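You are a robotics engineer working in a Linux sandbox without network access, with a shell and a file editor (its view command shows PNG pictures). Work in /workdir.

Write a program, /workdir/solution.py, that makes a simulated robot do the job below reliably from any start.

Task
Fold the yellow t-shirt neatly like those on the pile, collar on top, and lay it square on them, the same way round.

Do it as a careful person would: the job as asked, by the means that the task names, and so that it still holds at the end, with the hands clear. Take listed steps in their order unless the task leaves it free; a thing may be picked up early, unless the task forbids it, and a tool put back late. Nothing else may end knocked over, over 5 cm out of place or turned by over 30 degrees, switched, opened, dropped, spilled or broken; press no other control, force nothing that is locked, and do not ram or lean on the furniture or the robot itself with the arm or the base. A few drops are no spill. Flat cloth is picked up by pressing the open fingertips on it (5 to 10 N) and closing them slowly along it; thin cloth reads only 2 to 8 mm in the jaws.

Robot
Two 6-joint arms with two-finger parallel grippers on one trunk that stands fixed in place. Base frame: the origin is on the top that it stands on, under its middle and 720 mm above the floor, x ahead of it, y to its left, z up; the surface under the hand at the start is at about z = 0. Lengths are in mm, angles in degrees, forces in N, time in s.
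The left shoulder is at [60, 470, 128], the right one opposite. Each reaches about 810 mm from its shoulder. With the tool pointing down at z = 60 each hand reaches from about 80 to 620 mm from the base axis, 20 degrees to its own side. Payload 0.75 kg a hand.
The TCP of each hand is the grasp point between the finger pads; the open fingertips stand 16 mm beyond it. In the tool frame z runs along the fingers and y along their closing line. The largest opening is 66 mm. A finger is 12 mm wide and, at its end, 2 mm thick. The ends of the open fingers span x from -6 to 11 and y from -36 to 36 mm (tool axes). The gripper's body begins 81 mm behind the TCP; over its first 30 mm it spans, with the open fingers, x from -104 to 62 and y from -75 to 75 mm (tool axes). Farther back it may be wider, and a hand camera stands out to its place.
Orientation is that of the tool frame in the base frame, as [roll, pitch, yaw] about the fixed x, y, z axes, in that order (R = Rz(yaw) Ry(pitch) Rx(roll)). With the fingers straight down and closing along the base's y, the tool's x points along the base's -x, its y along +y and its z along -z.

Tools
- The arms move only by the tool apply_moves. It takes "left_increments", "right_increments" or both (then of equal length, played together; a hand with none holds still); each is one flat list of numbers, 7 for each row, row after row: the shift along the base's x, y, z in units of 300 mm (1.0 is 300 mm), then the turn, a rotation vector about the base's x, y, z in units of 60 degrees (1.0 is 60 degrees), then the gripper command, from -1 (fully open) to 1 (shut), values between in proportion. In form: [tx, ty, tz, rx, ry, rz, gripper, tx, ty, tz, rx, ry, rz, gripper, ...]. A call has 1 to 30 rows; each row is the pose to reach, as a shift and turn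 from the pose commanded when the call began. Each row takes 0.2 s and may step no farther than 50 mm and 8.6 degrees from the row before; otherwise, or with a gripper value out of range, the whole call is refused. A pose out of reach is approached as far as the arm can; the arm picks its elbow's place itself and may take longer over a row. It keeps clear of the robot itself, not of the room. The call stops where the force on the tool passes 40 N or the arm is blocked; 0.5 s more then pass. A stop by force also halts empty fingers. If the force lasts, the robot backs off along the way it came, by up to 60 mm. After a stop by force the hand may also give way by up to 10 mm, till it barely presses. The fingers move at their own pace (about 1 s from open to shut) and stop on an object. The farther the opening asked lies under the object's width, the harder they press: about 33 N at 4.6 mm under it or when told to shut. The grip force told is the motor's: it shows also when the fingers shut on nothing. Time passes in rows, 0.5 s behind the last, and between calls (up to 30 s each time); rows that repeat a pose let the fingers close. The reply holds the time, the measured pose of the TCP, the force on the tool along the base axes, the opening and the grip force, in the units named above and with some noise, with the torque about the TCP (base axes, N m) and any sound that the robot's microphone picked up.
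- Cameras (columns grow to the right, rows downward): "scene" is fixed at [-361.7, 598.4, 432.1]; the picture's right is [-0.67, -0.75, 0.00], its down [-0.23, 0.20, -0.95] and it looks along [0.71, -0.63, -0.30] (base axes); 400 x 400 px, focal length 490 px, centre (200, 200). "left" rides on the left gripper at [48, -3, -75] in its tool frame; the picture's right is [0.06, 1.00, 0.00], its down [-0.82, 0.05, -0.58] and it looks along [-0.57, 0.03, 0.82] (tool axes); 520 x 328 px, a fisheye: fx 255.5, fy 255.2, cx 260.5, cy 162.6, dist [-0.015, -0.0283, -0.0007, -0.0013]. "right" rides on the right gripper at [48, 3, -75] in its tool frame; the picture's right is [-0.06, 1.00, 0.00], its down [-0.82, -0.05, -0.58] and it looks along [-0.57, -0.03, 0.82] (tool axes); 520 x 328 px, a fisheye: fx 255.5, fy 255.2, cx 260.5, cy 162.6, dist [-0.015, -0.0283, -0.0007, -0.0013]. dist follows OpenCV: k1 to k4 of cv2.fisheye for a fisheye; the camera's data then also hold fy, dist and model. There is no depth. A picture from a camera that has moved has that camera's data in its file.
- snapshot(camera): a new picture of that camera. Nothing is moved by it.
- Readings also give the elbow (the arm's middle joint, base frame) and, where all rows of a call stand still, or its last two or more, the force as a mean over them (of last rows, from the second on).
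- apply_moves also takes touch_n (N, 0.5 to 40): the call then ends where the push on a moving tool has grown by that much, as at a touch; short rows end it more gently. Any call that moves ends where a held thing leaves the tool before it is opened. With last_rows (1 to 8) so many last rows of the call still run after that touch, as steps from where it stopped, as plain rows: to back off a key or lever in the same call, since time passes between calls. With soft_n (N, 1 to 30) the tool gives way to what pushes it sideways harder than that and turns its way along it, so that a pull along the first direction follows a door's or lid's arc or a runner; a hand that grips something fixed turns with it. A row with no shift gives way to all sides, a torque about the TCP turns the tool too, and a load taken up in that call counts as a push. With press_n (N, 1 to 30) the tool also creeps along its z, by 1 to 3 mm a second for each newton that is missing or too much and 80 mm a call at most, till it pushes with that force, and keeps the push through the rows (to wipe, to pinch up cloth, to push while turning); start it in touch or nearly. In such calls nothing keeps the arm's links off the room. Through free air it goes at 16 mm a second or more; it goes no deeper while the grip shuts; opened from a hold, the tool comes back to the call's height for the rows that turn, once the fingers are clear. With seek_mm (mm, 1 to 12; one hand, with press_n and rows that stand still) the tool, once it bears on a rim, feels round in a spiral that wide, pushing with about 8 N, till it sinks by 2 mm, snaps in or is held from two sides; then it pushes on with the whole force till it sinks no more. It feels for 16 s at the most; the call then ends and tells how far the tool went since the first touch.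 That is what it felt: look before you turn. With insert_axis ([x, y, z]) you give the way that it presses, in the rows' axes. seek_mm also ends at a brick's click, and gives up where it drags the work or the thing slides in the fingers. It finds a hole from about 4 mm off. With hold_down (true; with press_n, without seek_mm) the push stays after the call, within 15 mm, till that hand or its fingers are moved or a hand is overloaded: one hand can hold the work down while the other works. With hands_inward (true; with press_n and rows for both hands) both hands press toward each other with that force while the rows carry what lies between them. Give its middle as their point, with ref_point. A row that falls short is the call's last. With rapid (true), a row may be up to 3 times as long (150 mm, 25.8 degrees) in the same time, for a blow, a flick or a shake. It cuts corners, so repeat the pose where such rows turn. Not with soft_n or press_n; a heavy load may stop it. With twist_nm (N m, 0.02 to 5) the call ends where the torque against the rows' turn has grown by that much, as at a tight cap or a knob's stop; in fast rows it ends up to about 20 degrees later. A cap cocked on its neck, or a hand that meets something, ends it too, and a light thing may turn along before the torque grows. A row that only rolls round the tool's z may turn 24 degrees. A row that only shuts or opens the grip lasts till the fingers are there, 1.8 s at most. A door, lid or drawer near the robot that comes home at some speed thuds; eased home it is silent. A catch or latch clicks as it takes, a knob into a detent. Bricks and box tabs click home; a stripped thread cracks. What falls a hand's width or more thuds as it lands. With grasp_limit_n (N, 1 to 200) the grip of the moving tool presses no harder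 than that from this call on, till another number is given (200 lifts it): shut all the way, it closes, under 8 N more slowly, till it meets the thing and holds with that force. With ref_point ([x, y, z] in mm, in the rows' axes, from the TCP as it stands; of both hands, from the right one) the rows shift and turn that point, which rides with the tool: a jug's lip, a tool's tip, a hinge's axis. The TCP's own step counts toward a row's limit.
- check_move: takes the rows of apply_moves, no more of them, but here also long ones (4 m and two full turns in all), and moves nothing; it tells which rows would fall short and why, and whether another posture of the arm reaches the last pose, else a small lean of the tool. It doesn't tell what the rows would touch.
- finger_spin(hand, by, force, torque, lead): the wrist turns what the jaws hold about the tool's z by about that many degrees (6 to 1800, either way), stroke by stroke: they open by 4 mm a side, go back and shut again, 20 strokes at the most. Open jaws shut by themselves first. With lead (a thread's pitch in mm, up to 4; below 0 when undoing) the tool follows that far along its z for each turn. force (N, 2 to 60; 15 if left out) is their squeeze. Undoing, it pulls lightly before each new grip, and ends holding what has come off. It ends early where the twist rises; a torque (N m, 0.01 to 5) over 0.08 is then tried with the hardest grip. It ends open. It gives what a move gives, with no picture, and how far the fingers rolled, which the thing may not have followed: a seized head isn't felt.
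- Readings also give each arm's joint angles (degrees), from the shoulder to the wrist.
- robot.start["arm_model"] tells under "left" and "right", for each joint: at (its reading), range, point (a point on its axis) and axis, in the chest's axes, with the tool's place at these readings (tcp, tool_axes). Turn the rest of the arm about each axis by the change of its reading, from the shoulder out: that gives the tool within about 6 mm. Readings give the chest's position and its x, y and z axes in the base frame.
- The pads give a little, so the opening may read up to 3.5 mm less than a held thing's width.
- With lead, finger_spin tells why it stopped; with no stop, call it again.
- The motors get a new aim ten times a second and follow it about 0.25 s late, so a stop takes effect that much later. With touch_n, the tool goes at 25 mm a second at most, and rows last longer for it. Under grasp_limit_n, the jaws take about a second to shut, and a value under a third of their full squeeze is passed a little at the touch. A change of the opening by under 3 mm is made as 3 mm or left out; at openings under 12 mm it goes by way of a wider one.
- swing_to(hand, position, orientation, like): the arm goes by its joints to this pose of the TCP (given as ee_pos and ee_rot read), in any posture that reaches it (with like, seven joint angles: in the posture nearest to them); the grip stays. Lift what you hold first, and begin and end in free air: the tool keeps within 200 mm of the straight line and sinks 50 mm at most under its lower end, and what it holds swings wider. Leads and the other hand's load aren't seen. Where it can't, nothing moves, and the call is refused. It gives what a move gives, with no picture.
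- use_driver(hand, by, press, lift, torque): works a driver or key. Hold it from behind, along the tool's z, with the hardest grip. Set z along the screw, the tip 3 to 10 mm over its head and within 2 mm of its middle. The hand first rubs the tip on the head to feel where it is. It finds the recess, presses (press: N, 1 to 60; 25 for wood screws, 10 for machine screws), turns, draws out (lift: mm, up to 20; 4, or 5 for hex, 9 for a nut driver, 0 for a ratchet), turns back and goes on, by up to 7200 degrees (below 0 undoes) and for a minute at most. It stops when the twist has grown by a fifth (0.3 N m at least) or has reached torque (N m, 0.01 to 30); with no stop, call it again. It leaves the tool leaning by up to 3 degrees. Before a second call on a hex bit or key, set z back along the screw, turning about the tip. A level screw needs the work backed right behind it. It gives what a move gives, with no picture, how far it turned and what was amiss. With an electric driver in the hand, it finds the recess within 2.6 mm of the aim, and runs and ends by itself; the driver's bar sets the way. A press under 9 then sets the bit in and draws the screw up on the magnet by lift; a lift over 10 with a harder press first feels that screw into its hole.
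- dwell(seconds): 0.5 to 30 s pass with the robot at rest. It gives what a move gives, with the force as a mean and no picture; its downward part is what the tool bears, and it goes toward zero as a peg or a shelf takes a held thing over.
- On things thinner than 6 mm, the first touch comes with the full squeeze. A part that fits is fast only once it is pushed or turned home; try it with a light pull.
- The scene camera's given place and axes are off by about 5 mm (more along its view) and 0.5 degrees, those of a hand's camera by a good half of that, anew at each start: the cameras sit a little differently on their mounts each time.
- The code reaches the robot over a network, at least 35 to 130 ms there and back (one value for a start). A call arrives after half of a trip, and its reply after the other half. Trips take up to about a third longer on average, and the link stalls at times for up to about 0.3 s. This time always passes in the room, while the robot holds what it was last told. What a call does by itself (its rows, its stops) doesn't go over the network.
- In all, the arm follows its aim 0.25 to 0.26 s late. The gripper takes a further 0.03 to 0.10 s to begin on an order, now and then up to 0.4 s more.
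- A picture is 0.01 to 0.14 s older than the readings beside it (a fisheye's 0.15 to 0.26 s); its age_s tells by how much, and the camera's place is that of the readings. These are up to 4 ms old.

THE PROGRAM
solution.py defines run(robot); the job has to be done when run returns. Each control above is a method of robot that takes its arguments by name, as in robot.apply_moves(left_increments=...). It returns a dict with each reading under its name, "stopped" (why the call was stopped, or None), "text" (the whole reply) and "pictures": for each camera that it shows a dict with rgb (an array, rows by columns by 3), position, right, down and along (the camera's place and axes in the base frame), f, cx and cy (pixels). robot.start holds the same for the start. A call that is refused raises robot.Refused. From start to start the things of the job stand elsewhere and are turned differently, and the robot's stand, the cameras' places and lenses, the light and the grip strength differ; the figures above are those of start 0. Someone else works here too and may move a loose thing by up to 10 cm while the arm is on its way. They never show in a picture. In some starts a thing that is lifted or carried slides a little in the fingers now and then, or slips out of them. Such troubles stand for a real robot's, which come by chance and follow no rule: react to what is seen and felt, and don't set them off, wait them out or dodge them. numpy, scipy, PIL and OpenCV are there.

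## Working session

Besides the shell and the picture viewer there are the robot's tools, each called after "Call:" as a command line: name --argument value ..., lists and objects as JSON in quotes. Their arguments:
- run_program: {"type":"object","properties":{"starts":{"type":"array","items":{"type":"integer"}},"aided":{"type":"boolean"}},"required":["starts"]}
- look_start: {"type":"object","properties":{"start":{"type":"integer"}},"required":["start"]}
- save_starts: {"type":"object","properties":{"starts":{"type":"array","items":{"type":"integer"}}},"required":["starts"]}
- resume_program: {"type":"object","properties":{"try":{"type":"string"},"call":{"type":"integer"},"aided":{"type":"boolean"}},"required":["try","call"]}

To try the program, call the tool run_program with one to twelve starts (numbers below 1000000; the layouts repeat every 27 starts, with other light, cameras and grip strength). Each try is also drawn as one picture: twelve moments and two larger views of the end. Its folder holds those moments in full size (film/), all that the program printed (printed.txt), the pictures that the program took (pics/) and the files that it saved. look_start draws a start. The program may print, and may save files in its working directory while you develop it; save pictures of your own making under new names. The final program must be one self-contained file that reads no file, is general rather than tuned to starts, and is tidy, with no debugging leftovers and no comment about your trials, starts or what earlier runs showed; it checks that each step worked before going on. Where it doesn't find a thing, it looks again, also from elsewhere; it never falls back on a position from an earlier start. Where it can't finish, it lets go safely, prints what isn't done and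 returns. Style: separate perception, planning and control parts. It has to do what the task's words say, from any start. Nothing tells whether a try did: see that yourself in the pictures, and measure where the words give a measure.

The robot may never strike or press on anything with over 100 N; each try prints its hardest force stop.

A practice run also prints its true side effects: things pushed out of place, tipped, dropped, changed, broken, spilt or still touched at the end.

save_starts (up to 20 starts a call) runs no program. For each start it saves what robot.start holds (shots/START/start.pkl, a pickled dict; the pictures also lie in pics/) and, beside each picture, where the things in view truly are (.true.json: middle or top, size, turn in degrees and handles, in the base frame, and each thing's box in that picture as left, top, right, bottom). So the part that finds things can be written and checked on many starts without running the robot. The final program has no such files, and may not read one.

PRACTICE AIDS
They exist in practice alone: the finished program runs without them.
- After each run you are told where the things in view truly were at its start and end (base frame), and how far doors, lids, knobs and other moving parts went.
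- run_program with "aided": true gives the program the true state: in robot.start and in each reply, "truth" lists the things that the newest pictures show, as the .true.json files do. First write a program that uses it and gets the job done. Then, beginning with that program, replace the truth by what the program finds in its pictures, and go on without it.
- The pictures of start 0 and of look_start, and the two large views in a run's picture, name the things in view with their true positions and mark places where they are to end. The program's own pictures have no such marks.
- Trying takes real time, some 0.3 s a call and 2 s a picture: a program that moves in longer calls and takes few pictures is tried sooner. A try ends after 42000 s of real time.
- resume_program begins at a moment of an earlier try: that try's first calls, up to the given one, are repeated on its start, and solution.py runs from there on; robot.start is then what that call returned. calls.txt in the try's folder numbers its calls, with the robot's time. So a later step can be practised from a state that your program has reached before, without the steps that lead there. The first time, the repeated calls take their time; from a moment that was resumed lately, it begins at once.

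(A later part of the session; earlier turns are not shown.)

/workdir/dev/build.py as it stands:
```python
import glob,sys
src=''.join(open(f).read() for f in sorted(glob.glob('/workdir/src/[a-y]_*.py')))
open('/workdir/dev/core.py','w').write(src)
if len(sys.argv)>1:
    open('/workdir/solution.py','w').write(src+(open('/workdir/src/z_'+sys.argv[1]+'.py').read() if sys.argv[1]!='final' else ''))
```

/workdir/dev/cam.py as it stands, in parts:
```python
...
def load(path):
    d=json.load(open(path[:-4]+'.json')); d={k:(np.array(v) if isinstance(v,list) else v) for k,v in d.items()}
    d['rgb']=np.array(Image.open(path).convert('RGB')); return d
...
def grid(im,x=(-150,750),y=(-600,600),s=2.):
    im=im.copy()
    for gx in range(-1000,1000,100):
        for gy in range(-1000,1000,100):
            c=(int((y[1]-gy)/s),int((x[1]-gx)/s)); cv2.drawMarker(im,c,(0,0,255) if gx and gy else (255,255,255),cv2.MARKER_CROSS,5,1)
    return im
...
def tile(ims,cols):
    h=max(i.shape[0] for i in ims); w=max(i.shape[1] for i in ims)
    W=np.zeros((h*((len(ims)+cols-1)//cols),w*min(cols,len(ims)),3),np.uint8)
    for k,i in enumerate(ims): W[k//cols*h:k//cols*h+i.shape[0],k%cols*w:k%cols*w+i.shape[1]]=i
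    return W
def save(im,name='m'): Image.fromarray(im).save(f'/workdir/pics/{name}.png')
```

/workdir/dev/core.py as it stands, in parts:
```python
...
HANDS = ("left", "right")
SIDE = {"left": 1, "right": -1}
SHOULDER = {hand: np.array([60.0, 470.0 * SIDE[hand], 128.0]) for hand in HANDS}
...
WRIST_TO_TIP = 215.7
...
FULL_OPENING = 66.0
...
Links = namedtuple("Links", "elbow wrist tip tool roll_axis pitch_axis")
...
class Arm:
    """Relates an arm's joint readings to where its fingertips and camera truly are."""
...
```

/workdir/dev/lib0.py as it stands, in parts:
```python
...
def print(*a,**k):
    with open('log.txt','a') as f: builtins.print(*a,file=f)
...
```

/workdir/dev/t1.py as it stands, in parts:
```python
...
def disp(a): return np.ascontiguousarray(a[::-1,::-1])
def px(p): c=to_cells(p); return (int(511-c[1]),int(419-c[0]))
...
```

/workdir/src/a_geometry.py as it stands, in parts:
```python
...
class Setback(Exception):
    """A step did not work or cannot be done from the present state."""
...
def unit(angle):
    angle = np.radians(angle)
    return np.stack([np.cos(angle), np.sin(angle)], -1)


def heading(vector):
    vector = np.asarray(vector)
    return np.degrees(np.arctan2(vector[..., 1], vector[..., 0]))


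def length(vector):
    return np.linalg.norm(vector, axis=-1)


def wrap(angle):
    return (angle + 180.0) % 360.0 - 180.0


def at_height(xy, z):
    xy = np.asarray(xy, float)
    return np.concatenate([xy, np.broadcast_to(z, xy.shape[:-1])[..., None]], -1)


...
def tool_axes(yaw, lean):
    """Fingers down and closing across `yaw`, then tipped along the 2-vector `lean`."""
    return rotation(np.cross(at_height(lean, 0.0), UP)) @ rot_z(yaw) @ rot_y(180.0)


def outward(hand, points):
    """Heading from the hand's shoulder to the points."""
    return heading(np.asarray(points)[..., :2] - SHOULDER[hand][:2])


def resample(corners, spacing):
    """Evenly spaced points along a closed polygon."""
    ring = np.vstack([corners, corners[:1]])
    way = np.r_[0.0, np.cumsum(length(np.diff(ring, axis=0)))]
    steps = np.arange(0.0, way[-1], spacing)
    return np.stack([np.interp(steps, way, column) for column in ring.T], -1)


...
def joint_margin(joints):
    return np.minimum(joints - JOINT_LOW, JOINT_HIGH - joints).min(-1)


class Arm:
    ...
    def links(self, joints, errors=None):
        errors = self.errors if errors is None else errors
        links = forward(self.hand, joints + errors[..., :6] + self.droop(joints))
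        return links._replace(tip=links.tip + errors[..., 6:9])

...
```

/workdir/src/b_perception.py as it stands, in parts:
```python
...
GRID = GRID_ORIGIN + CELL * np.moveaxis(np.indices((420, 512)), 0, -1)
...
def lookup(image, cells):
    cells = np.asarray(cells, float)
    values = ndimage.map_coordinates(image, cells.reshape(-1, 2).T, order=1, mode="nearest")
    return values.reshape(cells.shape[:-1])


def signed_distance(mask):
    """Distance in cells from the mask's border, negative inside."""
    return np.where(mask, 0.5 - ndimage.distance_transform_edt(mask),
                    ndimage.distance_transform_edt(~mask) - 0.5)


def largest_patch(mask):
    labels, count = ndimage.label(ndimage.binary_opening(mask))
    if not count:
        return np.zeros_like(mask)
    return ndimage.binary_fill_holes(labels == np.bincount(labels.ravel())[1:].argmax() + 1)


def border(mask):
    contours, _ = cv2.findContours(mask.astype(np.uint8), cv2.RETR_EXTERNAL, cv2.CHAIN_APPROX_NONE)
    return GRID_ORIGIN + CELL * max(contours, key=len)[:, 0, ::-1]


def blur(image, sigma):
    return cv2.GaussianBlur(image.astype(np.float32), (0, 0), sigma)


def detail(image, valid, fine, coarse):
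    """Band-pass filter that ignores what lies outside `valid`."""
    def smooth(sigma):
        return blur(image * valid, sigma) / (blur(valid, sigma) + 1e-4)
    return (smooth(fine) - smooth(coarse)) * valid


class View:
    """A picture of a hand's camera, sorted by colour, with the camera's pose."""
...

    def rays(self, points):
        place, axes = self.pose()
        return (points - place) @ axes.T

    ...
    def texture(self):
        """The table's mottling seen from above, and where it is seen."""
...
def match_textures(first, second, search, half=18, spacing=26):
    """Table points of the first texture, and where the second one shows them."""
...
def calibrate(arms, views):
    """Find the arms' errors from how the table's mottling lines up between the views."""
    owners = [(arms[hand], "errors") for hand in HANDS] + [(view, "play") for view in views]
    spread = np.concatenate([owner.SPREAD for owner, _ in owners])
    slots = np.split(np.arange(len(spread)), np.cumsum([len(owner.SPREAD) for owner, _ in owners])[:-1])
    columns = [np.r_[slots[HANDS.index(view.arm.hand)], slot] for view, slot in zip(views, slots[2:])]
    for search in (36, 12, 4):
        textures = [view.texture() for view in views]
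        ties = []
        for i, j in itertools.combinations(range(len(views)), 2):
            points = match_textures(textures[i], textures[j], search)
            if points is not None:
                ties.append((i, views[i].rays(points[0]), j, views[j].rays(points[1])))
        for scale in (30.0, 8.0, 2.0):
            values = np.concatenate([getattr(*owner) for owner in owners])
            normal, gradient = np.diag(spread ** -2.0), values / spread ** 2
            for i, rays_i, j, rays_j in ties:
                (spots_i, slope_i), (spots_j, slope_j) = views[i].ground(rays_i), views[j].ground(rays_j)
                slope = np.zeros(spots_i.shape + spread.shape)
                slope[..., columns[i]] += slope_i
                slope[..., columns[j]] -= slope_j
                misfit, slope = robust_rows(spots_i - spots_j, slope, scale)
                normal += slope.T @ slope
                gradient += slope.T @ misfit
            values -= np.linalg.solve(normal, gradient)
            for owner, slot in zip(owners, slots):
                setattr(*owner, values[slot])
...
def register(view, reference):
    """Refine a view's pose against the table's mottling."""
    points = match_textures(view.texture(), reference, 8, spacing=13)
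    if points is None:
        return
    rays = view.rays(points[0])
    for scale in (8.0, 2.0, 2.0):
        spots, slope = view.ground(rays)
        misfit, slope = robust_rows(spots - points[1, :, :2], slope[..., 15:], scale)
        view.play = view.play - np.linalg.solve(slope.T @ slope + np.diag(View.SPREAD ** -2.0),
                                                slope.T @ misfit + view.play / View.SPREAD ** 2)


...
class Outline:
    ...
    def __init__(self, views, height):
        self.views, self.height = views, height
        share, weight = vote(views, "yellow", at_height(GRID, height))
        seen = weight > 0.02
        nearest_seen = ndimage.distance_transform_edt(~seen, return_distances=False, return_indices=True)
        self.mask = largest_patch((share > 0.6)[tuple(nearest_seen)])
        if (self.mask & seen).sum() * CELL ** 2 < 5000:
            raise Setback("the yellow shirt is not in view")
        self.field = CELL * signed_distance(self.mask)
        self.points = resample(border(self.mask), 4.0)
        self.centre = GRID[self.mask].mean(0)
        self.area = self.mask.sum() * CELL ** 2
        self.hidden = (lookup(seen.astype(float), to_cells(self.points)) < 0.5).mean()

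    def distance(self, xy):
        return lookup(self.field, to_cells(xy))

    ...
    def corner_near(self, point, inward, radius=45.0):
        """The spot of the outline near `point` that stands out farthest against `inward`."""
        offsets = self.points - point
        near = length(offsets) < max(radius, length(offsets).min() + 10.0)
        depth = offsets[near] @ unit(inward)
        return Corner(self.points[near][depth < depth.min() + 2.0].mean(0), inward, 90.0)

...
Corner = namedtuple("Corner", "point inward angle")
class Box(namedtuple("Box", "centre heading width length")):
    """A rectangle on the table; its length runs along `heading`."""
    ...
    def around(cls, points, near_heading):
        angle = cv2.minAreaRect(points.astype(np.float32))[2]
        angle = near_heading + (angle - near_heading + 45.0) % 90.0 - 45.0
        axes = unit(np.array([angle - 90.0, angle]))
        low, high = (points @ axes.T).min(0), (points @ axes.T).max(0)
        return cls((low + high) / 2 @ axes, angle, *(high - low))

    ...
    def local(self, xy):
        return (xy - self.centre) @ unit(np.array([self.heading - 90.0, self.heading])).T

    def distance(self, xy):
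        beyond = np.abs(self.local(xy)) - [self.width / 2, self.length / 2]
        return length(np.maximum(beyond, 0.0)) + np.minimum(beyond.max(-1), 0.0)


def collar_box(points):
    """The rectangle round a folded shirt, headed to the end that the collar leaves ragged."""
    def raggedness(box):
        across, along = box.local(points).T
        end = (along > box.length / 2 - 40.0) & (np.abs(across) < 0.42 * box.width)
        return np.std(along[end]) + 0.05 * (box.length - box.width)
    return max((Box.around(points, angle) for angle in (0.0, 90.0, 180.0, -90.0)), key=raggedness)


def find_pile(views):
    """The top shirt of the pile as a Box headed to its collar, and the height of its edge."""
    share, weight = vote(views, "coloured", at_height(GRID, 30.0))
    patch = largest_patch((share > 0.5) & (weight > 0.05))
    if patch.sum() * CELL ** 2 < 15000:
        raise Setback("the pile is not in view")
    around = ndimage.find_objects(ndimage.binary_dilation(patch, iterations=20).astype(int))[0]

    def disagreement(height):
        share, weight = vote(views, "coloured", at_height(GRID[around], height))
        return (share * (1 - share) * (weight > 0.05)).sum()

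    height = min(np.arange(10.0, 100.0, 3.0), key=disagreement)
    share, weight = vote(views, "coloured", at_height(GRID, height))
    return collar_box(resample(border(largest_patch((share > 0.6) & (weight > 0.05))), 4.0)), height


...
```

```bash
cd /workdir/src
python3 - <<'E'
s=open('b_perception.py').read()
s=s.replace('''            normal, gradient = np.diag(spread ** -2.0), values / spread ** 2
''','''            doubt = np.concatenate([Arm.SPREAD] * 2 + [view.doubt() for view in views])
            normal, gradient = np.diag(doubt ** -2.0), values / doubt ** 2
''').replace('''    spread = np.concatenate([owner.SPREAD for owner, _ in owners])
    slots = np.split(np.arange(len(spread)), np.cumsum([len(owner.SPREAD) for owner, _ in owners])[:-1])
''','''    ends = np.cumsum([len(owner.SPREAD) for owner, _ in owners])
    slots = np.split(np.arange(ends[-1]), ends[:-1])
''').replace("spots_i.shape + spread.shape","spots_i.shape + values.shape").replace('''    def rays(self, points):''','''    def doubt(self):
        """How far the play may be from nothing; wider for a view that has proved to be far off."""
        return self.SPREAD * max(1.0, (length(self.play / self.SPREAD) / 2.5) ** 2)

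    def rays(self, points):''').replace("np.diag(View.SPREAD ** -2.0)","np.diag(view.doubt() ** -2.0)").replace("view.play / View.SPREAD ** 2","view.play / view.doubt() ** 2")
s=s.replace("match_textures(view.texture(), reference, 8, spacing=13)","match_textures(view.texture(), reference, 12, spacing=13)")
s=s.replace("largest_patch((share > 0.6)[tuple(nearest_seen)])","largest_patch(blur((share > 0.65)[tuple(nearest_seen)], 1.0) > 0.5)")
a=s.index("def collar_box"); b=s.index("def find_pile")
s=s[:a]+'''def neckline_strength(views, colour, top, toward, height):
    """How clearly the dark seam of a front neckline shows below the collar's top at `top`."""
    frame = Box(top, toward, 0.0, 0.0)
    patch = at_height(frame.place(np.moveaxis(np.mgrid[-90:91:2.0, -120:21:2.0], 0, -1)), height)
    grain, total = 0.0, 1e-6
    for view in views:
        image, valid = view.sample(patch, view.brightness, getattr(view, colour) & view.open)
        valid = ndimage.binary_erosion(valid > 0.99, iterations=2)
        weight = valid * view.weight(patch) ** 2
        grain, total = grain + weight * detail(image, valid, 1.0, 4.0), total + weight
    across = np.arange(-44.0, 45.0, 2.0)
    curve = np.stack([across + 90.0, 58.0 + 42.0 * np.abs(across / 58.0) ** 2.6], -1)
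    shifts = np.moveaxis(np.mgrid[-10:11:2.0, -12:13:2.0], 0, -1).reshape(-1, 1, 2)
    darkness = -lookup(grain / total, (curve + shifts) / 2.0)
    return np.percentile(darkness, 35, axis=1).max()


def collar_box(views, colour, points, height):
    """The rectangle round a folded shirt, headed to the end where its neckline shows."""
    boxes = [Box.around(points, angle) for angle in (0.0, 90.0, 180.0, -90.0)]
    strengths = [neckline_strength(views, colour, box.place([0.0, box.length / 2]), box.heading, height)
                 for box in boxes]
    return boxes[int(np.argmax(strengths))], max(strengths)


'''+s[b:]
s=s.replace('''    return collar_box(resample(border(largest_patch((share > 0.6) & (weight > 0.05))), 4.0)), height
''','''    points = resample(border(largest_patch((share > 0.6) & (weight > 0.05))), 4.0)
    return collar_box(views, "coloured", points, height + 10.0)[0], height + 10.0
''').replace("and the height of its edge.","and the pile's height.")
open('b_perception.py','w').write(s)
E
cat > c_shape.py <<'E'

# ---------------------------------------------------------------------------
# Perception: the shirt's shape
# ---------------------------------------------------------------------------

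# The pattern of a flat t-shirt about its middle: across to the right, and along to the collar.
HEM = np.array([150.0, -210.0])
ARMPIT = np.array([150.0, 45.0])
CUFF = np.array([195.0, 20.0])
SLEEVE = np.array([239.0, 113.0])
SHOULDER_SEAM = np.array([150.0, 175.0])
COLLAR = np.array([52.0, 210.0])
NECK = np.array([20.0, 194.0])
HEM_INWARD, SLEEVE_INWARD = 135.0, 195.0
HALF_PATTERN = np.array([HEM, ARMPIT, CUFF, SLEEVE, SHOULDER_SEAM, COLLAR, NECK])
PATTERN = np.vstack([HALF_PATTERN, HALF_PATTERN[::-1] * [-1, 1]])
PATTERN_POINTS = resample(PATTERN, 14.0)
PATTERN_CELL, PATTERN_SPAN = 2.0, 600.0


def pattern_field():
    size = int(2 * PATTERN_SPAN / PATTERN_CELL)
    corners = ((PATTERN[:, ::-1] + PATTERN_SPAN) / PATTERN_CELL).round().astype(np.int32)
    return PATTERN_CELL * signed_distance(cv2.fillPoly(np.zeros((size, size), np.uint8), [corners], 1) > 0)


PATTERN_FIELD = pattern_field()


def beyond_fold(points, angle, offset):
    """How far points lie beyond a fold line, and the line's normal."""
    normal = unit(angle)
    return (points * normal).sum(-1, keepdims=True) - np.asarray(offset)[..., None], normal


def folded(points, folds):
    for angle, offset in folds:
        beyond, normal = beyond_fold(points, angle, offset)
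        points = points - 2 * np.maximum(beyond, 0.0) * normal
    return points


class Shape:
    """The pattern lying on the table, folded along lines given as (normal's angle, offset)."""

    def __init__(self, centre, toward, folds=()):
        self.frame = Box(np.asarray(centre, float), toward, 0.0, 0.0)
        self.folds = [tuple(fold) for fold in folds]

    def place(self, points):
        return self.frame.place(folded(np.asarray(points, float), self.folds))

    def corner(self, point, inward, side):
        """A corner of the pattern's right half, or for side -1 its mirror image, on the table."""
        tip, inside = self.place(np.array([point, point + 5.0 * unit(inward)]) * [side, 1])
        return Corner(tip, heading(inside - tip), 90.0)

    def layers(self, xy):
        """The signed distance of table points from each layer."""
        points = self.frame.local(xy)[None]
        cut = np.full(points.shape[:-1], -np.inf)
        for angle, offset in reversed(self.folds):
            beyond, normal = beyond_fold(points, angle, offset)
            cut = np.concatenate([np.maximum(cut, beyond[..., 0])] * 2)
            points = np.concatenate([points, points - 2 * beyond * normal])
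        return np.maximum(cut, lookup(PATTERN_FIELD, (points + PATTERN_SPAN) / PATTERN_CELL))

    def errors(self, outline):
        """How far the outline is from this shape, and this shape's edges are outside the outline."""
        return np.r_[self.layers(outline.points[::3]).min(0),
                     np.maximum(outline.distance(self.place(PATTERN_POINTS)), 0.0)]

    def misfit(self, outline):
        return np.sqrt(np.mean(self.errors(outline) ** 2))

    def fitted(self, outline):
        def shape(values):
            return Shape(values[:2], values[2], values[3:].reshape(-1, 2))
        start = np.r_[self.frame.centre, self.frame.heading, np.ravel(self.folds)]
        return shape(least_squares(lambda values: shape(values).errors(outline), start, x_scale="jac",
                                   loss="soft_l1", f_scale=3.0, max_nfev=25).x)


def fit_shape(outline, fold_count):
    """The shape with so many folds that explains the outline best."""
    angles = np.arange(0.0, 360.0, 5.0)
    count = (1, 1500, 12000)[fold_count]
    folds = np.random.default_rng(0).uniform([0.0, 0.0], [360.0, 200.0], (count, fold_count, 2))
    points = folded(PATTERN_POINTS[None, ::2], np.moveaxis(folds, 0, -1)[..., None])
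    # Convex hulls are compared by their extents in all directions. The first
    # harmonic of these tells where a hull lies, the others what it looks like.
    models = np.fft.rfft([(outline_points @ unit(angles).T).max(0) for outline_points in points])
    seen = np.fft.rfft((outline.points @ unit(angles).T).max(0))
    models[:, 1] = seen[1] = 0.0
    energy = np.fft.irfft(np.abs(models) ** 2)[:, :1]
    mismatch = energy - 2 * np.fft.irfft(seen * models.conj())
    mismatch[mismatch > ndimage.minimum_filter1d(mismatch, 5, mode="wrap")] = np.inf
    shapes = []
    for index in np.argsort(mismatch, axis=None)[:(6, 60, 200)[fold_count]]:
        sample, turn = np.unravel_index(index, mismatch.shape)
        shape = Shape([0.0, 0.0], 90.0 + angles[turn], folds[sample])
        gap = ((outline.points @ unit(angles).T).max(0) - (shape.place(PATTERN_POINTS) @ unit(angles).T).max(0))
        shapes.append(Shape(2 * gap @ unit(angles) / len(angles), shape.frame.heading, shape.folds))
    shapes.sort(key=lambda shape: shape.misfit(outline))
    return min((shape.fitted(outline) for shape in shapes[:10]), key=lambda shape: shape.misfit(outline))


def free_corner(shape, outline, point, inward, side):
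    """A corner of the shape as the outline shows it, or None where another layer lies by it."""
    corner = shape.corner(point, inward, side)
    seen = outline.corner_near(corner.point, corner.inward)
    if (shape.layers(corner.point) < 15.0).sum() > 1 or length(seen.point - corner.point) > 40.0:
        return None
    return seen

E
cat > d_planning.py <<'E'

# ---------------------------------------------------------------------------
# Planning: free space and the hands' paths
# ---------------------------------------------------------------------------

# Balls that cover a hand: place from the fingertips in tool axes, and radius.
HAND_BALLS = np.array([
    [0, -36, -4, 8], [0, 36, -4, 8], [0, -42, -55, 18], [0, 42, -55, 18],
    [0, -52, -112, 26], [0, 0, -112, 28], [0, 52, -112, 26], [45, 0, -100, 22],
    [-76, 0, -130, 32], [-35, 0, -140, 32], [0, 0, -165, 36], [0, 0, -215, 36]], float)
BALL_RADII = np.r_[HAND_BALLS[:, 3], [30.0] * 4]
FINGER_BALLS = 4
POST_FOOT_RADIUS, POST_FOOT_HEIGHT, POST_RADIUS, POST_SLOPE = 55.0, 100.0, 25.0, 0.3
BASE_RADIUS = 110.0
HOVER = 45.0

Way = namedtuple("Way", "point height turn pace")
Path = namedtuple("Path", "tips tools")


def balls(links):
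    hand = links.tip[..., None, :] + HAND_BALLS[:, :3] @ np.swapaxes(links.tool, -1, -2)
    share = np.array([0.15, 0.3, 0.45, 0.6])[:, None]
    forearm = links.wrist[..., None, :] * (1 - share) + links.elbow[..., None, :] * share
    return np.concatenate([hand, forearm], -2)


def gap_between(first, second):
    """The free distance between two hands' balls."""
    distances = length(first[..., :, None, :] - second[..., None, :, :])
    return (distances - BALL_RADII[:, None] - BALL_RADII).min((-1, -2))


class Room:
    """What the hands keep clear of: the table, the robot's post, and once seen the walls and the pile."""

    def __init__(self):
        self.walls = None
        self.pile, self.pile_top = None, 0.0

    def wall_distance(self, xy):
        if self.walls is None:
            return np.full(np.shape(xy)[:-1], np.inf)
        normals, distances = self.walls
        return (distances - xy @ normals.T).min(-1)

    def surface(self, xy, margin=0.0):
        if self.pile is None:
            return np.zeros(np.shape(xy)[:-1])
        return self.pile_top * (self.pile.distance(xy) < margin)

    def clearance(self, centres):
        """The least free distance round a hand's balls; only the fingers may touch down."""
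        xy, z = centres[..., :2], centres[..., 2]
        foot = np.maximum(length(xy) - POST_FOOT_RADIUS, z - POST_FOOT_HEIGHT)
        post = length(xy + np.maximum(z - 80.0, 0.0)[..., None] * [POST_SLOPE, 0.0]) - POST_RADIUS
        bases = [np.maximum(length(xy - SHOULDER[hand][:2]) - 70.0, z - 150.0) for hand in HANDS]
        free = np.min([self.wall_distance(xy), foot, post, *bases], 0) - BALL_RADII - 10.0
        above = z - self.surface(xy, BALL_RADII) - BALL_RADII
        return np.minimum(free.min(-1), above[..., FINGER_BALLS:].min(-1))


class Planner:
    """Chooses how the hands stand to pinch the cloth and how they lean as they carry it."""

    LEANS = np.arange(0.0, 101.0, 5.0)

    def __init__(self, arms, room):
        self.arms, self.room = arms, room

    def feasible(self, hand, tips, tools):
        joints = self.arms[hand].joints(tips, tools)
        return (joint_margin(joints) > 0) & (self.room.clearance(self.balls(hand, joints)) > 0)

    def balls(self, hand, joints):
        return balls(self.arms[hand].links(joints))

    def stances(self, hand, corner, floor):
        """The yaws and tilts in which the hand can pinch a spot, best first, with their costs."""
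        skew, flip, tilt = (grid.ravel() for grid in np.meshgrid(
            np.arange(-90.0, 90.0, 10.0), [0.0, 180.0], np.arange(-42.0, 43.0, 7.0)))
        yaw = corner.inward + skew + flip
        tools = tool_axes(yaw, tilt[:, None] * unit(yaw))
        usable = np.all([self.feasible(hand, at_height(corner.point, floor + z), tools) for z in (0.0, HOVER)], 0)
        cost = (np.abs(skew) + np.maximum(np.abs(skew) - 45.0, 0.0) + 0.5 * np.abs(tilt)
                + 0.04 * np.abs(wrap(yaw - outward(hand, corner.point))))
        order = np.flatnonzero(usable)[np.argsort(cost[usable])]
        return [(cost[i], yaw[i], tilt[i]) for i in order]

    def path(self, hand, tips, turns, yaw, tilt, least_lean):
        """The path through `tips` that leans the tool outward as little as the arm allows, or None."""
        travelled = np.r_[0.0, np.cumsum(length(np.diff(tips, axis=0)))]
        kept = np.clip(1.0 - travelled / 300.0, 0.0, 1.0)[:, None] * tilt * unit(yaw)
        radial = unit(outward(hand, tips))
        tools = tool_axes((yaw + turns)[:, None], kept[:, None] + self.LEANS[:, None] * radial[:, None])
        lean = self.LEANS + (kept * radial).sum(-1, keepdims=True)
        cost = np.where(self.feasible(hand, tips[:, None], tools),
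                        self.LEANS + 3.0 * np.maximum(least_lean - lean, 0.0), np.inf)
        change = np.abs(self.LEANS[:, None] - self.LEANS)
        change = np.where(change <= 10.0, change ** 2, np.inf)
        total, choices = np.where(self.LEANS == 0.0, 0.0, np.inf), []
        for row in cost[1:]:
            choices.append((total + change).argmin(1))
            total = (total + change).min(1) + row
        if not np.isfinite(total.min()):
            return None
        steps = [total.argmin()]
        for choice in reversed(choices):
            steps.append(choice[steps[-1]])
        leans = ndimage.uniform_filter1d(ndimage.maximum_filter1d(self.LEANS[steps[::-1]], 3), 3)
        leans[0] = 0.0
        return Path(tips, tool_axes(yaw + turns, kept + leans[:, None] * radial))

    def carry(self, corners, ways, opening=FULL_OPENING):
        """Plan pinching at `corners` and going along `ways`; the last way is that of the opened hands."""
        floors = {hand: float(self.room.surface(corner.point)) for hand, corner in corners.items()}
        marks = {hand: np.array([[*corners[hand].point, floors[hand], 0.0]]
                                + [[*way.point, way.height, way.turn] for way in ways[hand]]) for hand in corners}
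        stretches = np.max([length(np.diff(mark, axis=0) * [1, 1, 1, 3]) for mark in marks.values()], 0)
        counts = np.ceil(stretches / 20.0 + 1e-6).astype(int)
        stops = np.r_[0, np.cumsum(counts)]
        samples = {hand: np.stack([np.interp(np.arange(stops[-1] + 1), stops, column) for column in mark.T], -1)
                   for hand, mark in marks.items()}
        paces = np.repeat([way.pace for way in next(iter(ways.values()))], counts)
        known = {}

        def option(hand, stance, least_lean):
            key = (hand, stance, least_lean)
            if key not in known:
                known[key] = self.path(hand, samples[hand][:, :3], samples[hand][:, 3], *stance[1:], least_lean)
            return known[key]

        stances = [self.stances(hand, corners[hand], floors[hand])[:60] for hand in corners]
        for choice in sorted(itertools.product(*stances), key=lambda pair: sum(stance[0] for stance in pair)):
            for least_lean in (0.0, 30.0)[:len(corners)]:
                paths = {}
                for hand, stance in zip(corners, choice):
                    paths[hand] = option(hand, stance, least_lean)
                    if paths[hand] is None:
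                        break
                else:
                    if self.apart(paths):
                        return Carry(paths, paces, stops[-2], opening)
        raise Setback("the hands cannot reach that far")

    def apart(self, paths):
        if len(paths) < 2:
            return True
        left, right = (balls(Links(path.tips - WRIST_TO_TIP * path.tools[..., 2], path.tips
                                   - WRIST_TO_TIP * path.tools[..., 2], *path, None, None))
                       for path in paths.values())
        return gap_between(left, right).min() > 8.0

    def travel(self, starts, goals):
        """Joint paths through free air, with the hands' spin timed so that it hits nothing."""
        share = np.linspace(0.0, 1.0, 41)[:, None]
        options = {}
        for hand in HANDS:
            timings = [np.hstack([share] * 5 + [spin]) for spin in
                       (share, np.minimum(2 * share, 1.0), np.maximum(2 * share - 1, 0.0))]
            options[hand] = [starts[hand] + timing * (goals.get(hand, starts[hand]) - starts[hand])
                             for timing in timings]

        def room_left(pair):
            centres = [self.balls(hand, joints) for hand, joints in zip(HANDS, pair)]
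            return min(10.0, gap_between(*centres).min(), *(self.room.clearance(c).min() for c in centres))

        best = max(itertools.product(*options.values()), key=room_left)
        return {hand: joints for hand, joints in zip(HANDS, best) if hand in goals}, room_left(best)


Carry = namedtuple("Carry", "paths paces release opening")


def view_pose(hand, tip, lean, spin):
    toward = outward(hand, tip)
    return np.array(tip, float), tool_axes(toward + SIDE[hand] * spin, lean * unit(toward))

E
cat > /tmp/t.py <<'E'
import sys; sys.path.insert(0,'/workdir/dev')
from t1 import *
arms,V,pile,z,w=pickle.load(open('/tmp/cal_0.pkl','rb'))
base={h:[v for v in V if v.arm.hand==h] for h in HANDS}
FM={h:np.mean([v.open for v in V if v.arm.hand==h],0)>.05 for h in HANDS}
import copy
def cover(h,pose):
    v=copy.copy(base[h][0]); v.arm=Arm(h); v.play=np.zeros(6); v.joints=v.arm.joints(*view_pose(h,*pose)); P=at_height(GRID,0.)
    c=balls(v.arm.links(v.joints)); print(h,pose,v.joints.round(),joint_margin(v.joints).round(),'xmax',(c[:,0]+BALL_RADII).max().round(),'room',Room().clearance(c).round())
    return (v.sample(P,FM[h])[0]>.99)*v.weight(P),c
S=eval(sys.argv[1]); ims=[]; tot=0
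for pair in S:
    (a,ca),(b,cb)=[cover(h,p) for h,p in zip(HANDS,pair)]; print('gap',gap_between(ca,cb).round()); tot=tot+a+b
    ims.append(np.dstack([a,b,0*a]))
ims.append(np.dstack([tot]*3)); out=[]
for i in ims:
    im=disp(np.clip(np.sqrt(i)*300,0,255).astype(np.uint8))
    cv2.polylines(im,[np.array([px(p) for p in Shape([400,70],115).place(PATTERN)])],True,(0,0,255)); cv2.circle(im,px([0,0]),22,(0,0,255)); out.append(cv2.resize(im,None,fx=.7,fy=.7))
save(tile(out,4),'a')
E
cd /workdir; python3 dev/build.py; python3 dev/t1.py | cut -c1-150; python3 /tmp/t.py "[(((420,200,380),25,160),((420,-130,370),25,160)),(((330,120,360),25,160),((330,-150,350),25,160)),(((440,100,370),35,125),((440,-120,380),35,125)),(((330,230,300),0,30),((330,-100,280),15,30)),(((420,330,330),10,160),((440,-30,330),30,160)),(((210,190,300),15,150),((220,-210,300),15,150))]"
```

```text
0 4s 7s pile err [3.9 5.3] 0.3 [178.6 215.8] 41.0 wall [720.  637.5 640. ] z -3.1 0.5 play [0.1 0.1 0.1 0.8 0.9 1. ] [-0.2 -0.1  0.  -0.8  0.8 -2.1]
10 4s 6s pile err [7.7 2.1] -0.2 [178.5 216.7] 41.0 wall [685.  617.5 640. ] z -2.8 -1.1 play [0.6 0.7 0.1 1.1 1.1 6.4] [-1.4 -1.8 -0.  -5.3  1.7 12.7
14 3s 6s pile err [1.9 1.4] 2.6 [179.7 220.3] 44.0 wall [572.5 637.5 640. ] z -3.1 -0.7 play [0.1 0.1 0.1 0.8 0.6 0.8] [ 0.   0.  -0.  -0.2 -0.7 -1.2]
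15 4s 6s pile err [-1.9 -4. ] 0.9 [179.8 218.8] 41.0 wall [717.5 637.5 640. ] z -1.5 -0.9 play [0.1 0.1 0.1 0.7 0.5 0.9] [-0.  -0.   0.  -1.2  0.  -1.
17 4s 6s pile err [4.4 2.8] 2.8 [180.5 219.8] 38.0 wall [672.5 630.  640. ] z -2.0 -1.0 play [0.1 0.1 0.1 0.8 0.8 1.1] [-0.1 -0.  -0.  -0.6 -0.2 -1.9]
2 4s 6s pile err [ 1.  -0.4] 1.3 [179.4 217.1] 41.0 wall [717.5 637.5 640. ] z -1.9 -2.1 play [0.1 0.1 0.1 0.7 0.6 1.1] [-0.2  0.1 -0.1  0.1 -0.3 -1.3
21 4s 6s pile err [ 4.2 -4.4] 0.8 [181.7 221.2] 38.0 wall [630.  637.5 640. ] z -2.0 -1.7 play [0.1 0.1 0.1 0.8 0.5 0.8] [-0.3  0.1  0.1 -0.7 -0.4 -1.
22 4s 6s pile err [ 6.7 -3.9] 2.4 [183.2 220.9] 38.0 wall [675.  637.5 640. ] z 0.4 -0.9 play [0.1 0.1 0.1 0.5 0.7 0.9] [-0.  -0.2 -0.2 -0.4 -0.4 -0.7
3 4s 6s pile err [3.8 1.5] 0.6 [179.9 220.2] 38.0 wall [725. 620. 640.] z -2.8 -0.3 play [0.1 0.1 0.1 0.6 0.8 1.2] [-0.1 -0.2 -0.2 -0.5 -0.2 -1.6]
4 4s 7s pile err [5.2 4.8] 2.0 [178.6 218.1] 38.0 wall [722.5 625.  640. ] z -2.5 -1.0 play [0.1 0.1 0.1 0.7 0.8 1.3] [-0.1 -0.1 -0.1 -1.6 -0.5 -1.9]
5 4s 6s pile err [4. 5.] 2.2 [178.4 218.4] 44.0 wall [625.  637.5 640. ] z -0.9 0.3 play [0.1 0.1 0.1 0.8 0.4 1. ] [ 0.3 -0.1 -0.4 -0.6 -1.7 -1. ]
6 4s 7s pile err [-7.2  4.5] 1.5 [180.2 218.9] 38.0 wall [710.  637.5 640. ] z -1.2 -0.5 play [0.2 0.3 0.1 1.3 0.9 1.7] [ 0.1  0.1 -0.1 -0.7 -0.4 -4. 
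left ((420, 200, 380), 25, 160) [ -37.    9.   49.    0.   97. -160.] 12.0 xmax 456.0 room 276.0
right ((420, -130, 370), 25, 160) [ 43.  21.  32.   0. 101. 160.] 4.0 xmax 458.0 room 266.0
gap 268.0
left ((330, 120, 360), 25, 160) [ -52.    4.   59.    0.   91. -160.] 12.0 xmax 376.0 room 242.0
right ((330, -150, 350), 25, 160) [ 50.  -2.  69.  -0.  88. 160.] 12.0 xmax 373.0 room 246.0
gap 213.0
left ((440, 100, 370), 35, 125) [ -44.   18.   42.    0.   85. -125.] 14.0 xmax 478.0 room 266.0
right ((440, -120, 380), 35, 125) [ 43.  15.  44.   0.  86. 125.] 16.0 xmax 478.0 room 274.0
gap 173.0
left ((330, 230, 300), 0, 30) [-42.   3.  69.   0. 108. -30.] 15.0 xmax 436.0 room 221.0
right ((330, -100, 280), 15, 30) [54. 10. 65. -0. 89. 30.] 34.0 xmax 410.0 room 230.0
gap 206.0
left ((420, 330, 330), 10, 160) [ -21.    3.   64.    0.  103. -160.] 12.0 xmax 462.0 room 251.0
right ((440, -30, 330), 30, 160) [ 49.  39.  11.  -0.  99. 160.] -17.0 xmax 476.0 room 219.0
gap 287.0
left ((210, 190, 300), 15, 150) [ -62.  -17.   92.    0.   90. -150.] 22.0 xmax 274.0 room 186.0
right ((220, -210, 300), 15, 150) [ 58. -19.  94.  -0.  90. 150.] 22.0 xmax 282.0 room 175.0
gap 313.0
```

View /workdir/pics/a.png

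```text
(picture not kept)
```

```bash
cd /workdir; ls -la src; wc -l src/* dev/core.py; ls /tmp/cal_*.pkl | wc -l; grep -n "reach\|short" runs/013_start*/log.txt | head -5 | cut -c1-300; python3 - <<'E'
import pickle,glob
ks=set()
for r in glob.glob('runs/016_*'):
    for m in pickle.load(open(r+'/mv.pkl','rb')):
        ks|=set(m['read'])
        if m['read']['stopped']: print(m['read']['stopped'])
print(ks)
E
```

```text
total 56
drwxr-xr-x 2 agent agent  4096 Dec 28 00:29 .
drwxr-xr-x 8 agent agent  4096 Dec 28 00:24 ..
-rw-r--r-- 1 agent agent  5620 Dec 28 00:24 a_geometry.py
-rw-r--r-- 1 agent agent 17577 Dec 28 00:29 b_perception.py
-rw-r--r-- 1 agent agent  5454 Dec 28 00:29 c_shape.py
-rw-r--r-- 1 agent agent  8780 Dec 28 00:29 d_planning.py
  160 src/a_geometry.py
  351 src/b_perception.py
  115 src/c_shape.py
  178 src/d_planning.py
  804 dev/core.py
 1608 total
12
runs/013_start7/log.txt:15:[14] t=27.5 real 47  l p[396.2 301.4 302.6] e[ 86.2  67.4 -33.4] F[ 0.6 -0.5  2.2] w3.9 r p[445.7 142.9  13.6] e[ 135.7  376.9 -322.4] F[-3.4 -3.6  1.6] w6.4 right hand out of reach, approached as far as the arm can:row 1 (row 1: joint 2 at its end (1 is at the shoulder); 
runs/013_start7/log.txt:18:[17] t=40.3 real 224  l p[588.3 203.7  18.8] e[-16.4 -25.4  -6.6] F[ 4.4 -0.9 -0.1] w30.0 r p[ 608.9 -232.4   34.3] e[ 3.7 -5.4  5.1] F[ 1.7  0.  -0.2] w30.2 left hand out of reach, approached as far as the arm can:row 1 (row 1: the arm is stretched; short by 0.0 mm and 3.
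stopped in row 11 (right hand): the force on the tool passed its limit at 45 N (the readings are from after the stop); the commanded pose is now the measured one
stopped in row 4 (right hand): the force on the tool passed its limit at 46 N (the readings are from after the stop); the commanded pose is now the measured one
stopped in row 6 (right hand): the force on the tool passed its limit at 44 N (the readings are from after the stop); the commanded pose is now the measured one
stopped in row 7 (right hand): the force on the tool passed its limit at 40 N (the readings are from after the stop); the commanded pose is now the measured one
stopped in row 7 (right hand): the force on the tool passed its limit at 47 N (the readings are from after the stop); the commanded pose is now the measured one
stopped in row 7 (right hand): the force on the tool passed its limit at 47 N (the readings are from after the stop); the commanded pose is now the measured one
stopped in row 4 (right hand): the force on the tool passed its limit at 42 N (the readings are from after the stop); the commanded pose is now the measured one
stopped in row 8 (left hand): the force on the tool passed its limit at 44 N (the readings are from after the stop); the commanded pose is now the measured one
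stopped in row 3 (left hand): the force on the tool passed its limit at 45 N (the readings are from after the stop); the commanded pose is now the measured one
stopped in row 3 (left hand): the force on the tool passed its limit at 57 N (the readings are from after the stop); the commanded pose is now the measured one
stopped in row 3 (left hand): the force on the tool passed its limit at 62 N (the readings are from after the stop); the commanded pose is now the measured one
stopped in row 3 (left hand): the force on the tool passed its limit at 54 N (the readings are from after the stop); the commanded pose is now the measured one
stopped in row 3 (left hand): the force on the tool passed its limit at 71 N (the readings are from after the stop); the commanded pose is now the measured one
stopped in row 3 (left hand): the force on the tool passed its limit at 42 N (the readings are from after the stop); the commanded pose is now the measured one
stopped in row 7 (right hand): the force on the tool passed its limit at 51 N (the readings are from after the stop); the commanded pose is now the measured one
stopped in row 4 (right hand): the force on the tool passed its limit at 49 N (the readings are from after the stop); the commanded pose is now the measured one
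stopped in row 4 (right hand): the force on the tool passed its limit at 58 N (the readings are from after the stop); the commanded pose is now the measured one
stopped in row 4 (right hand): the force on the tool passed its limit at 66 N (the readings are from after the stop); the commanded pose is now the measured one
stopped in row 4 (right hand): the force on the tool passed its limit at 46 N (the readings are from after the stop); the commanded pose is now the measured one
stopped in row 4 (right hand): the force on the tool passed its limit at 58 N (the readings are from after the stop); the commanded pose is now the measured one
stopped in row 6 (right hand): the force on the tool passed its limit at 40 N (the readings are from after the stop); the commanded pose is now the measured one
stopped in row 5 (right hand): the force on the tool passed its limit at 66 N (the readings are from after the stop); the commanded pose is now the measured one
stopped in row 17 (right hand): the arm was blocked (hand on something outside); the commanded pose is now the measured one
stopped in row 7 (right hand): the force on the tool passed its limit at 40 N (the readings are from after the stop); the commanded pose is now the measured one
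stopped in row 7 (right hand): the force on the tool passed its limit at 40 N (the readings are from after the stop); the commanded pose is now the measured one
stopped in row 7 (right hand): the force on the tool passed its limit at 40 N (the readings are from after the stop); the commanded pose is now the measured one
stopped in row 7 (right hand): the force on the tool passed its limit at 46 N (the readings are from after the stop); the commanded pose is now the measured one
stopped in row 7 (right hand): the force on the tool passed its limit at 48 N (the readings are from after the stop); the commanded pose is now the measured one
stopped in row 4 (right hand): the force on the tool passed its limit at 47 N (the readings are from after the stop); the commanded pose is now the measured one
stopped in row 3 (right hand): the force on the tool passed its limit at 46 N (the readings are from after the stop); the commanded pose is now the measured one
stopped in row 3 (right hand): the force on the tool passed its limit at 45 N (the readings are from after the stop); the commanded pose is now the measured one
stopped in row 3 (right hand): the force on the tool passed its limit at 59 N (the readings are from after the stop); the commanded pose is now the measured one
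stopped in row 3 (right hand): the force on the tool passed its limit at 49 N (the readings are from after the stop); the commanded pose is now the measured one
stopped in row 3 (right hand): the force on the tool passed its limit at 46 N (the readings are from after the stop); the commanded pose is now the measured one
stopped in row 3 (right hand): the force on the tool passed its limit at 45 N (the readings are from after the stop); the commanded pose is now the measured one
stopped in row 3 (right hand): the force on the tool passed its limit at 61 N (the readings are from after the stop); the commanded pose is now the measured one
stopped in row 4 (left hand): the force on the tool passed its limit at 40 N (the readings are from after the stop); the commanded pose is now the measured one
stopped in row 4 (left hand): the force on the tool passed its limit at 47 N (the readings are from after the stop); the commanded pose is now the measured one
stopped in row 3 (left hand): the force on the tool passed its limit at 68 N (the readings are from after the stop); the commanded pose is now the measured one
stopped in row 4 (left hand): the force on the tool passed its limit at 60 N (the readings are from after the stop); the commanded pose is now the measured one
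stopped in row 4 (left hand): the force on the tool passed its limit at 54 N (the readings are from after the stop); the commanded pose is now the measured one
stopped in row 4 (left hand): the force on the tool passed its limit at 67 N (the readings are from after the stop); the commanded pose is now the measured one
stopped in row 3 (left hand): the force on the tool passed its limit at 46 N (the readings are from after the stop); the commanded pose is now the measured one
stopped in row 3 (left hand): the force on the tool passed its limit at 49 N (the readings are from after the stop); the commanded pose is now the measured one
stopped in row 3 (left hand): the force on the tool passed its limit at 55 N (the readings are from after the stop); the commanded pose is now the measured one
stopped in row 3 (left hand): the force on the tool passed its limit at 46 N (the readings are from after the stop); the commanded pose is now the measured one
stopped in row 3 (left hand): the force on the tool passed its limit at 59 N (the readings are from after the stop); the commanded pose is now the measured one
stopped in row 3 (left hand): the force on the tool passed its limit at 46 N (the readings are from after the stop); the commanded pose is now the measured one
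stopped in row 3 (left hand): the force on the tool passed its limit at 46 N (the readings are from after the stop); the commanded pose is now the measured one
stopped in row 3 (left hand): the force on the tool passed its limit at 53 N (the readings are from after the stop); the commanded pose is now the measured one
stopped in row 3 (left hand): the force on the tool passed its limit at 46 N (the readings are from after the stop); the commanded pose is now the measured one
stopped in row 10 (right hand): the force on the tool passed its limit at 60 N (the readings are from after the stop); the commanded pose is now the measured one
stopped in row 4 (right hand): the force on the tool passed its limit at 57 N (the readings are from after the stop); the commanded pose is now the measured one
stopped in row 4 (right hand): the force on the tool passed its limit at 55 N (the readings are from after the stop); the commanded pose is now the measured one
stopped in row 4 (right hand): the force on the tool passed its limit at 60 N (the readings are from after the stop); the commanded pose is now the measured one
stopped in row 3 (right hand): the force on the tool passed its limit at 47 N (the readings are from after the stop); the commanded pose is now the measured one
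stopped in row 3 (right hand): the force on the tool passed its limit at 55 N (the readings are from after the stop); the commanded pose is now the measured one
stopped in row 3 (right hand): the force on the tool passed its limit at 46 N (the readings are from after the stop); the commanded pose is now the measured one
stopped in row 3 (right hand): the force on the tool passed its limit at 54 N (the readings are from after the stop); the commanded pose is now the measured one
stopped in row 4 (right hand): the force on the tool passed its limit at 45 N (the readings are from after the stop); the commanded pose is now the measured one
stopped in row 4 (right hand): the force on the tool passed its limit at 58 N (the readings are from after the stop); the commanded pose is now the measured one
stopped in row 4 (right hand): the force on the tool passed its limit at 56 N (the readings are from after the stop); the commanded pose is now the measured one
stopped in row 4 (right hand): the force on the tool passed its limit at 66 N (the readings are from after the stop); the commanded pose is now the measured one
stopped in row 4 (right hand): the force on the tool passed its limit at 59 N (the readings are from after the stop); the commanded pose is now the measured one
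stopped in row 4 (right hand): the force on the tool passed its limit at 57 N (the readings are from after the stop); the commanded pose is now the measured one
stopped in row 3 (right hand): the force on the tool passed its limit at 62 N (the readings are from after the stop); the commanded pose is now the measured one
{'right_joint angles', 'time_s', 'stopped in row 11 (right hand)', 'chest axes', 'stopped in row 10 (right hand)', 'left_wrist_force', 'right_ee_pos', 'stopped in row 4 (left hand)', 'stopped in row 3 (left hand)', 'stopped', 'right_grasp_force', 'stops so far', 'right_elbow', 'left_elbow', 'right_mean force', 'stopped in row 5 (right hand)', "left joints allow a turn about the tool's z of", 'stopped in row 4 (right hand)', 'left_mean force', 'right_grip_width', 'stopped in row 6 (right hand)', 'right_ee_rot', 'left_grasp_force', "right joints allow a turn about the tool's z of", 'right_wrist_torque', 'left_joint angles', 'stopped in row 17 (right hand)', 'right_wrist_force', 'text', 'left_wrist_torque', 'left_grip_width', 'left_ee_pos', 'stopped in row 8 (left hand)', 'stopped in row 3 (right hand)', 'left_ee_rot', 'chest position', 'left hand out of reach, approached as far as the arm can', 'stopped in row 7 (right hand)'}
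```

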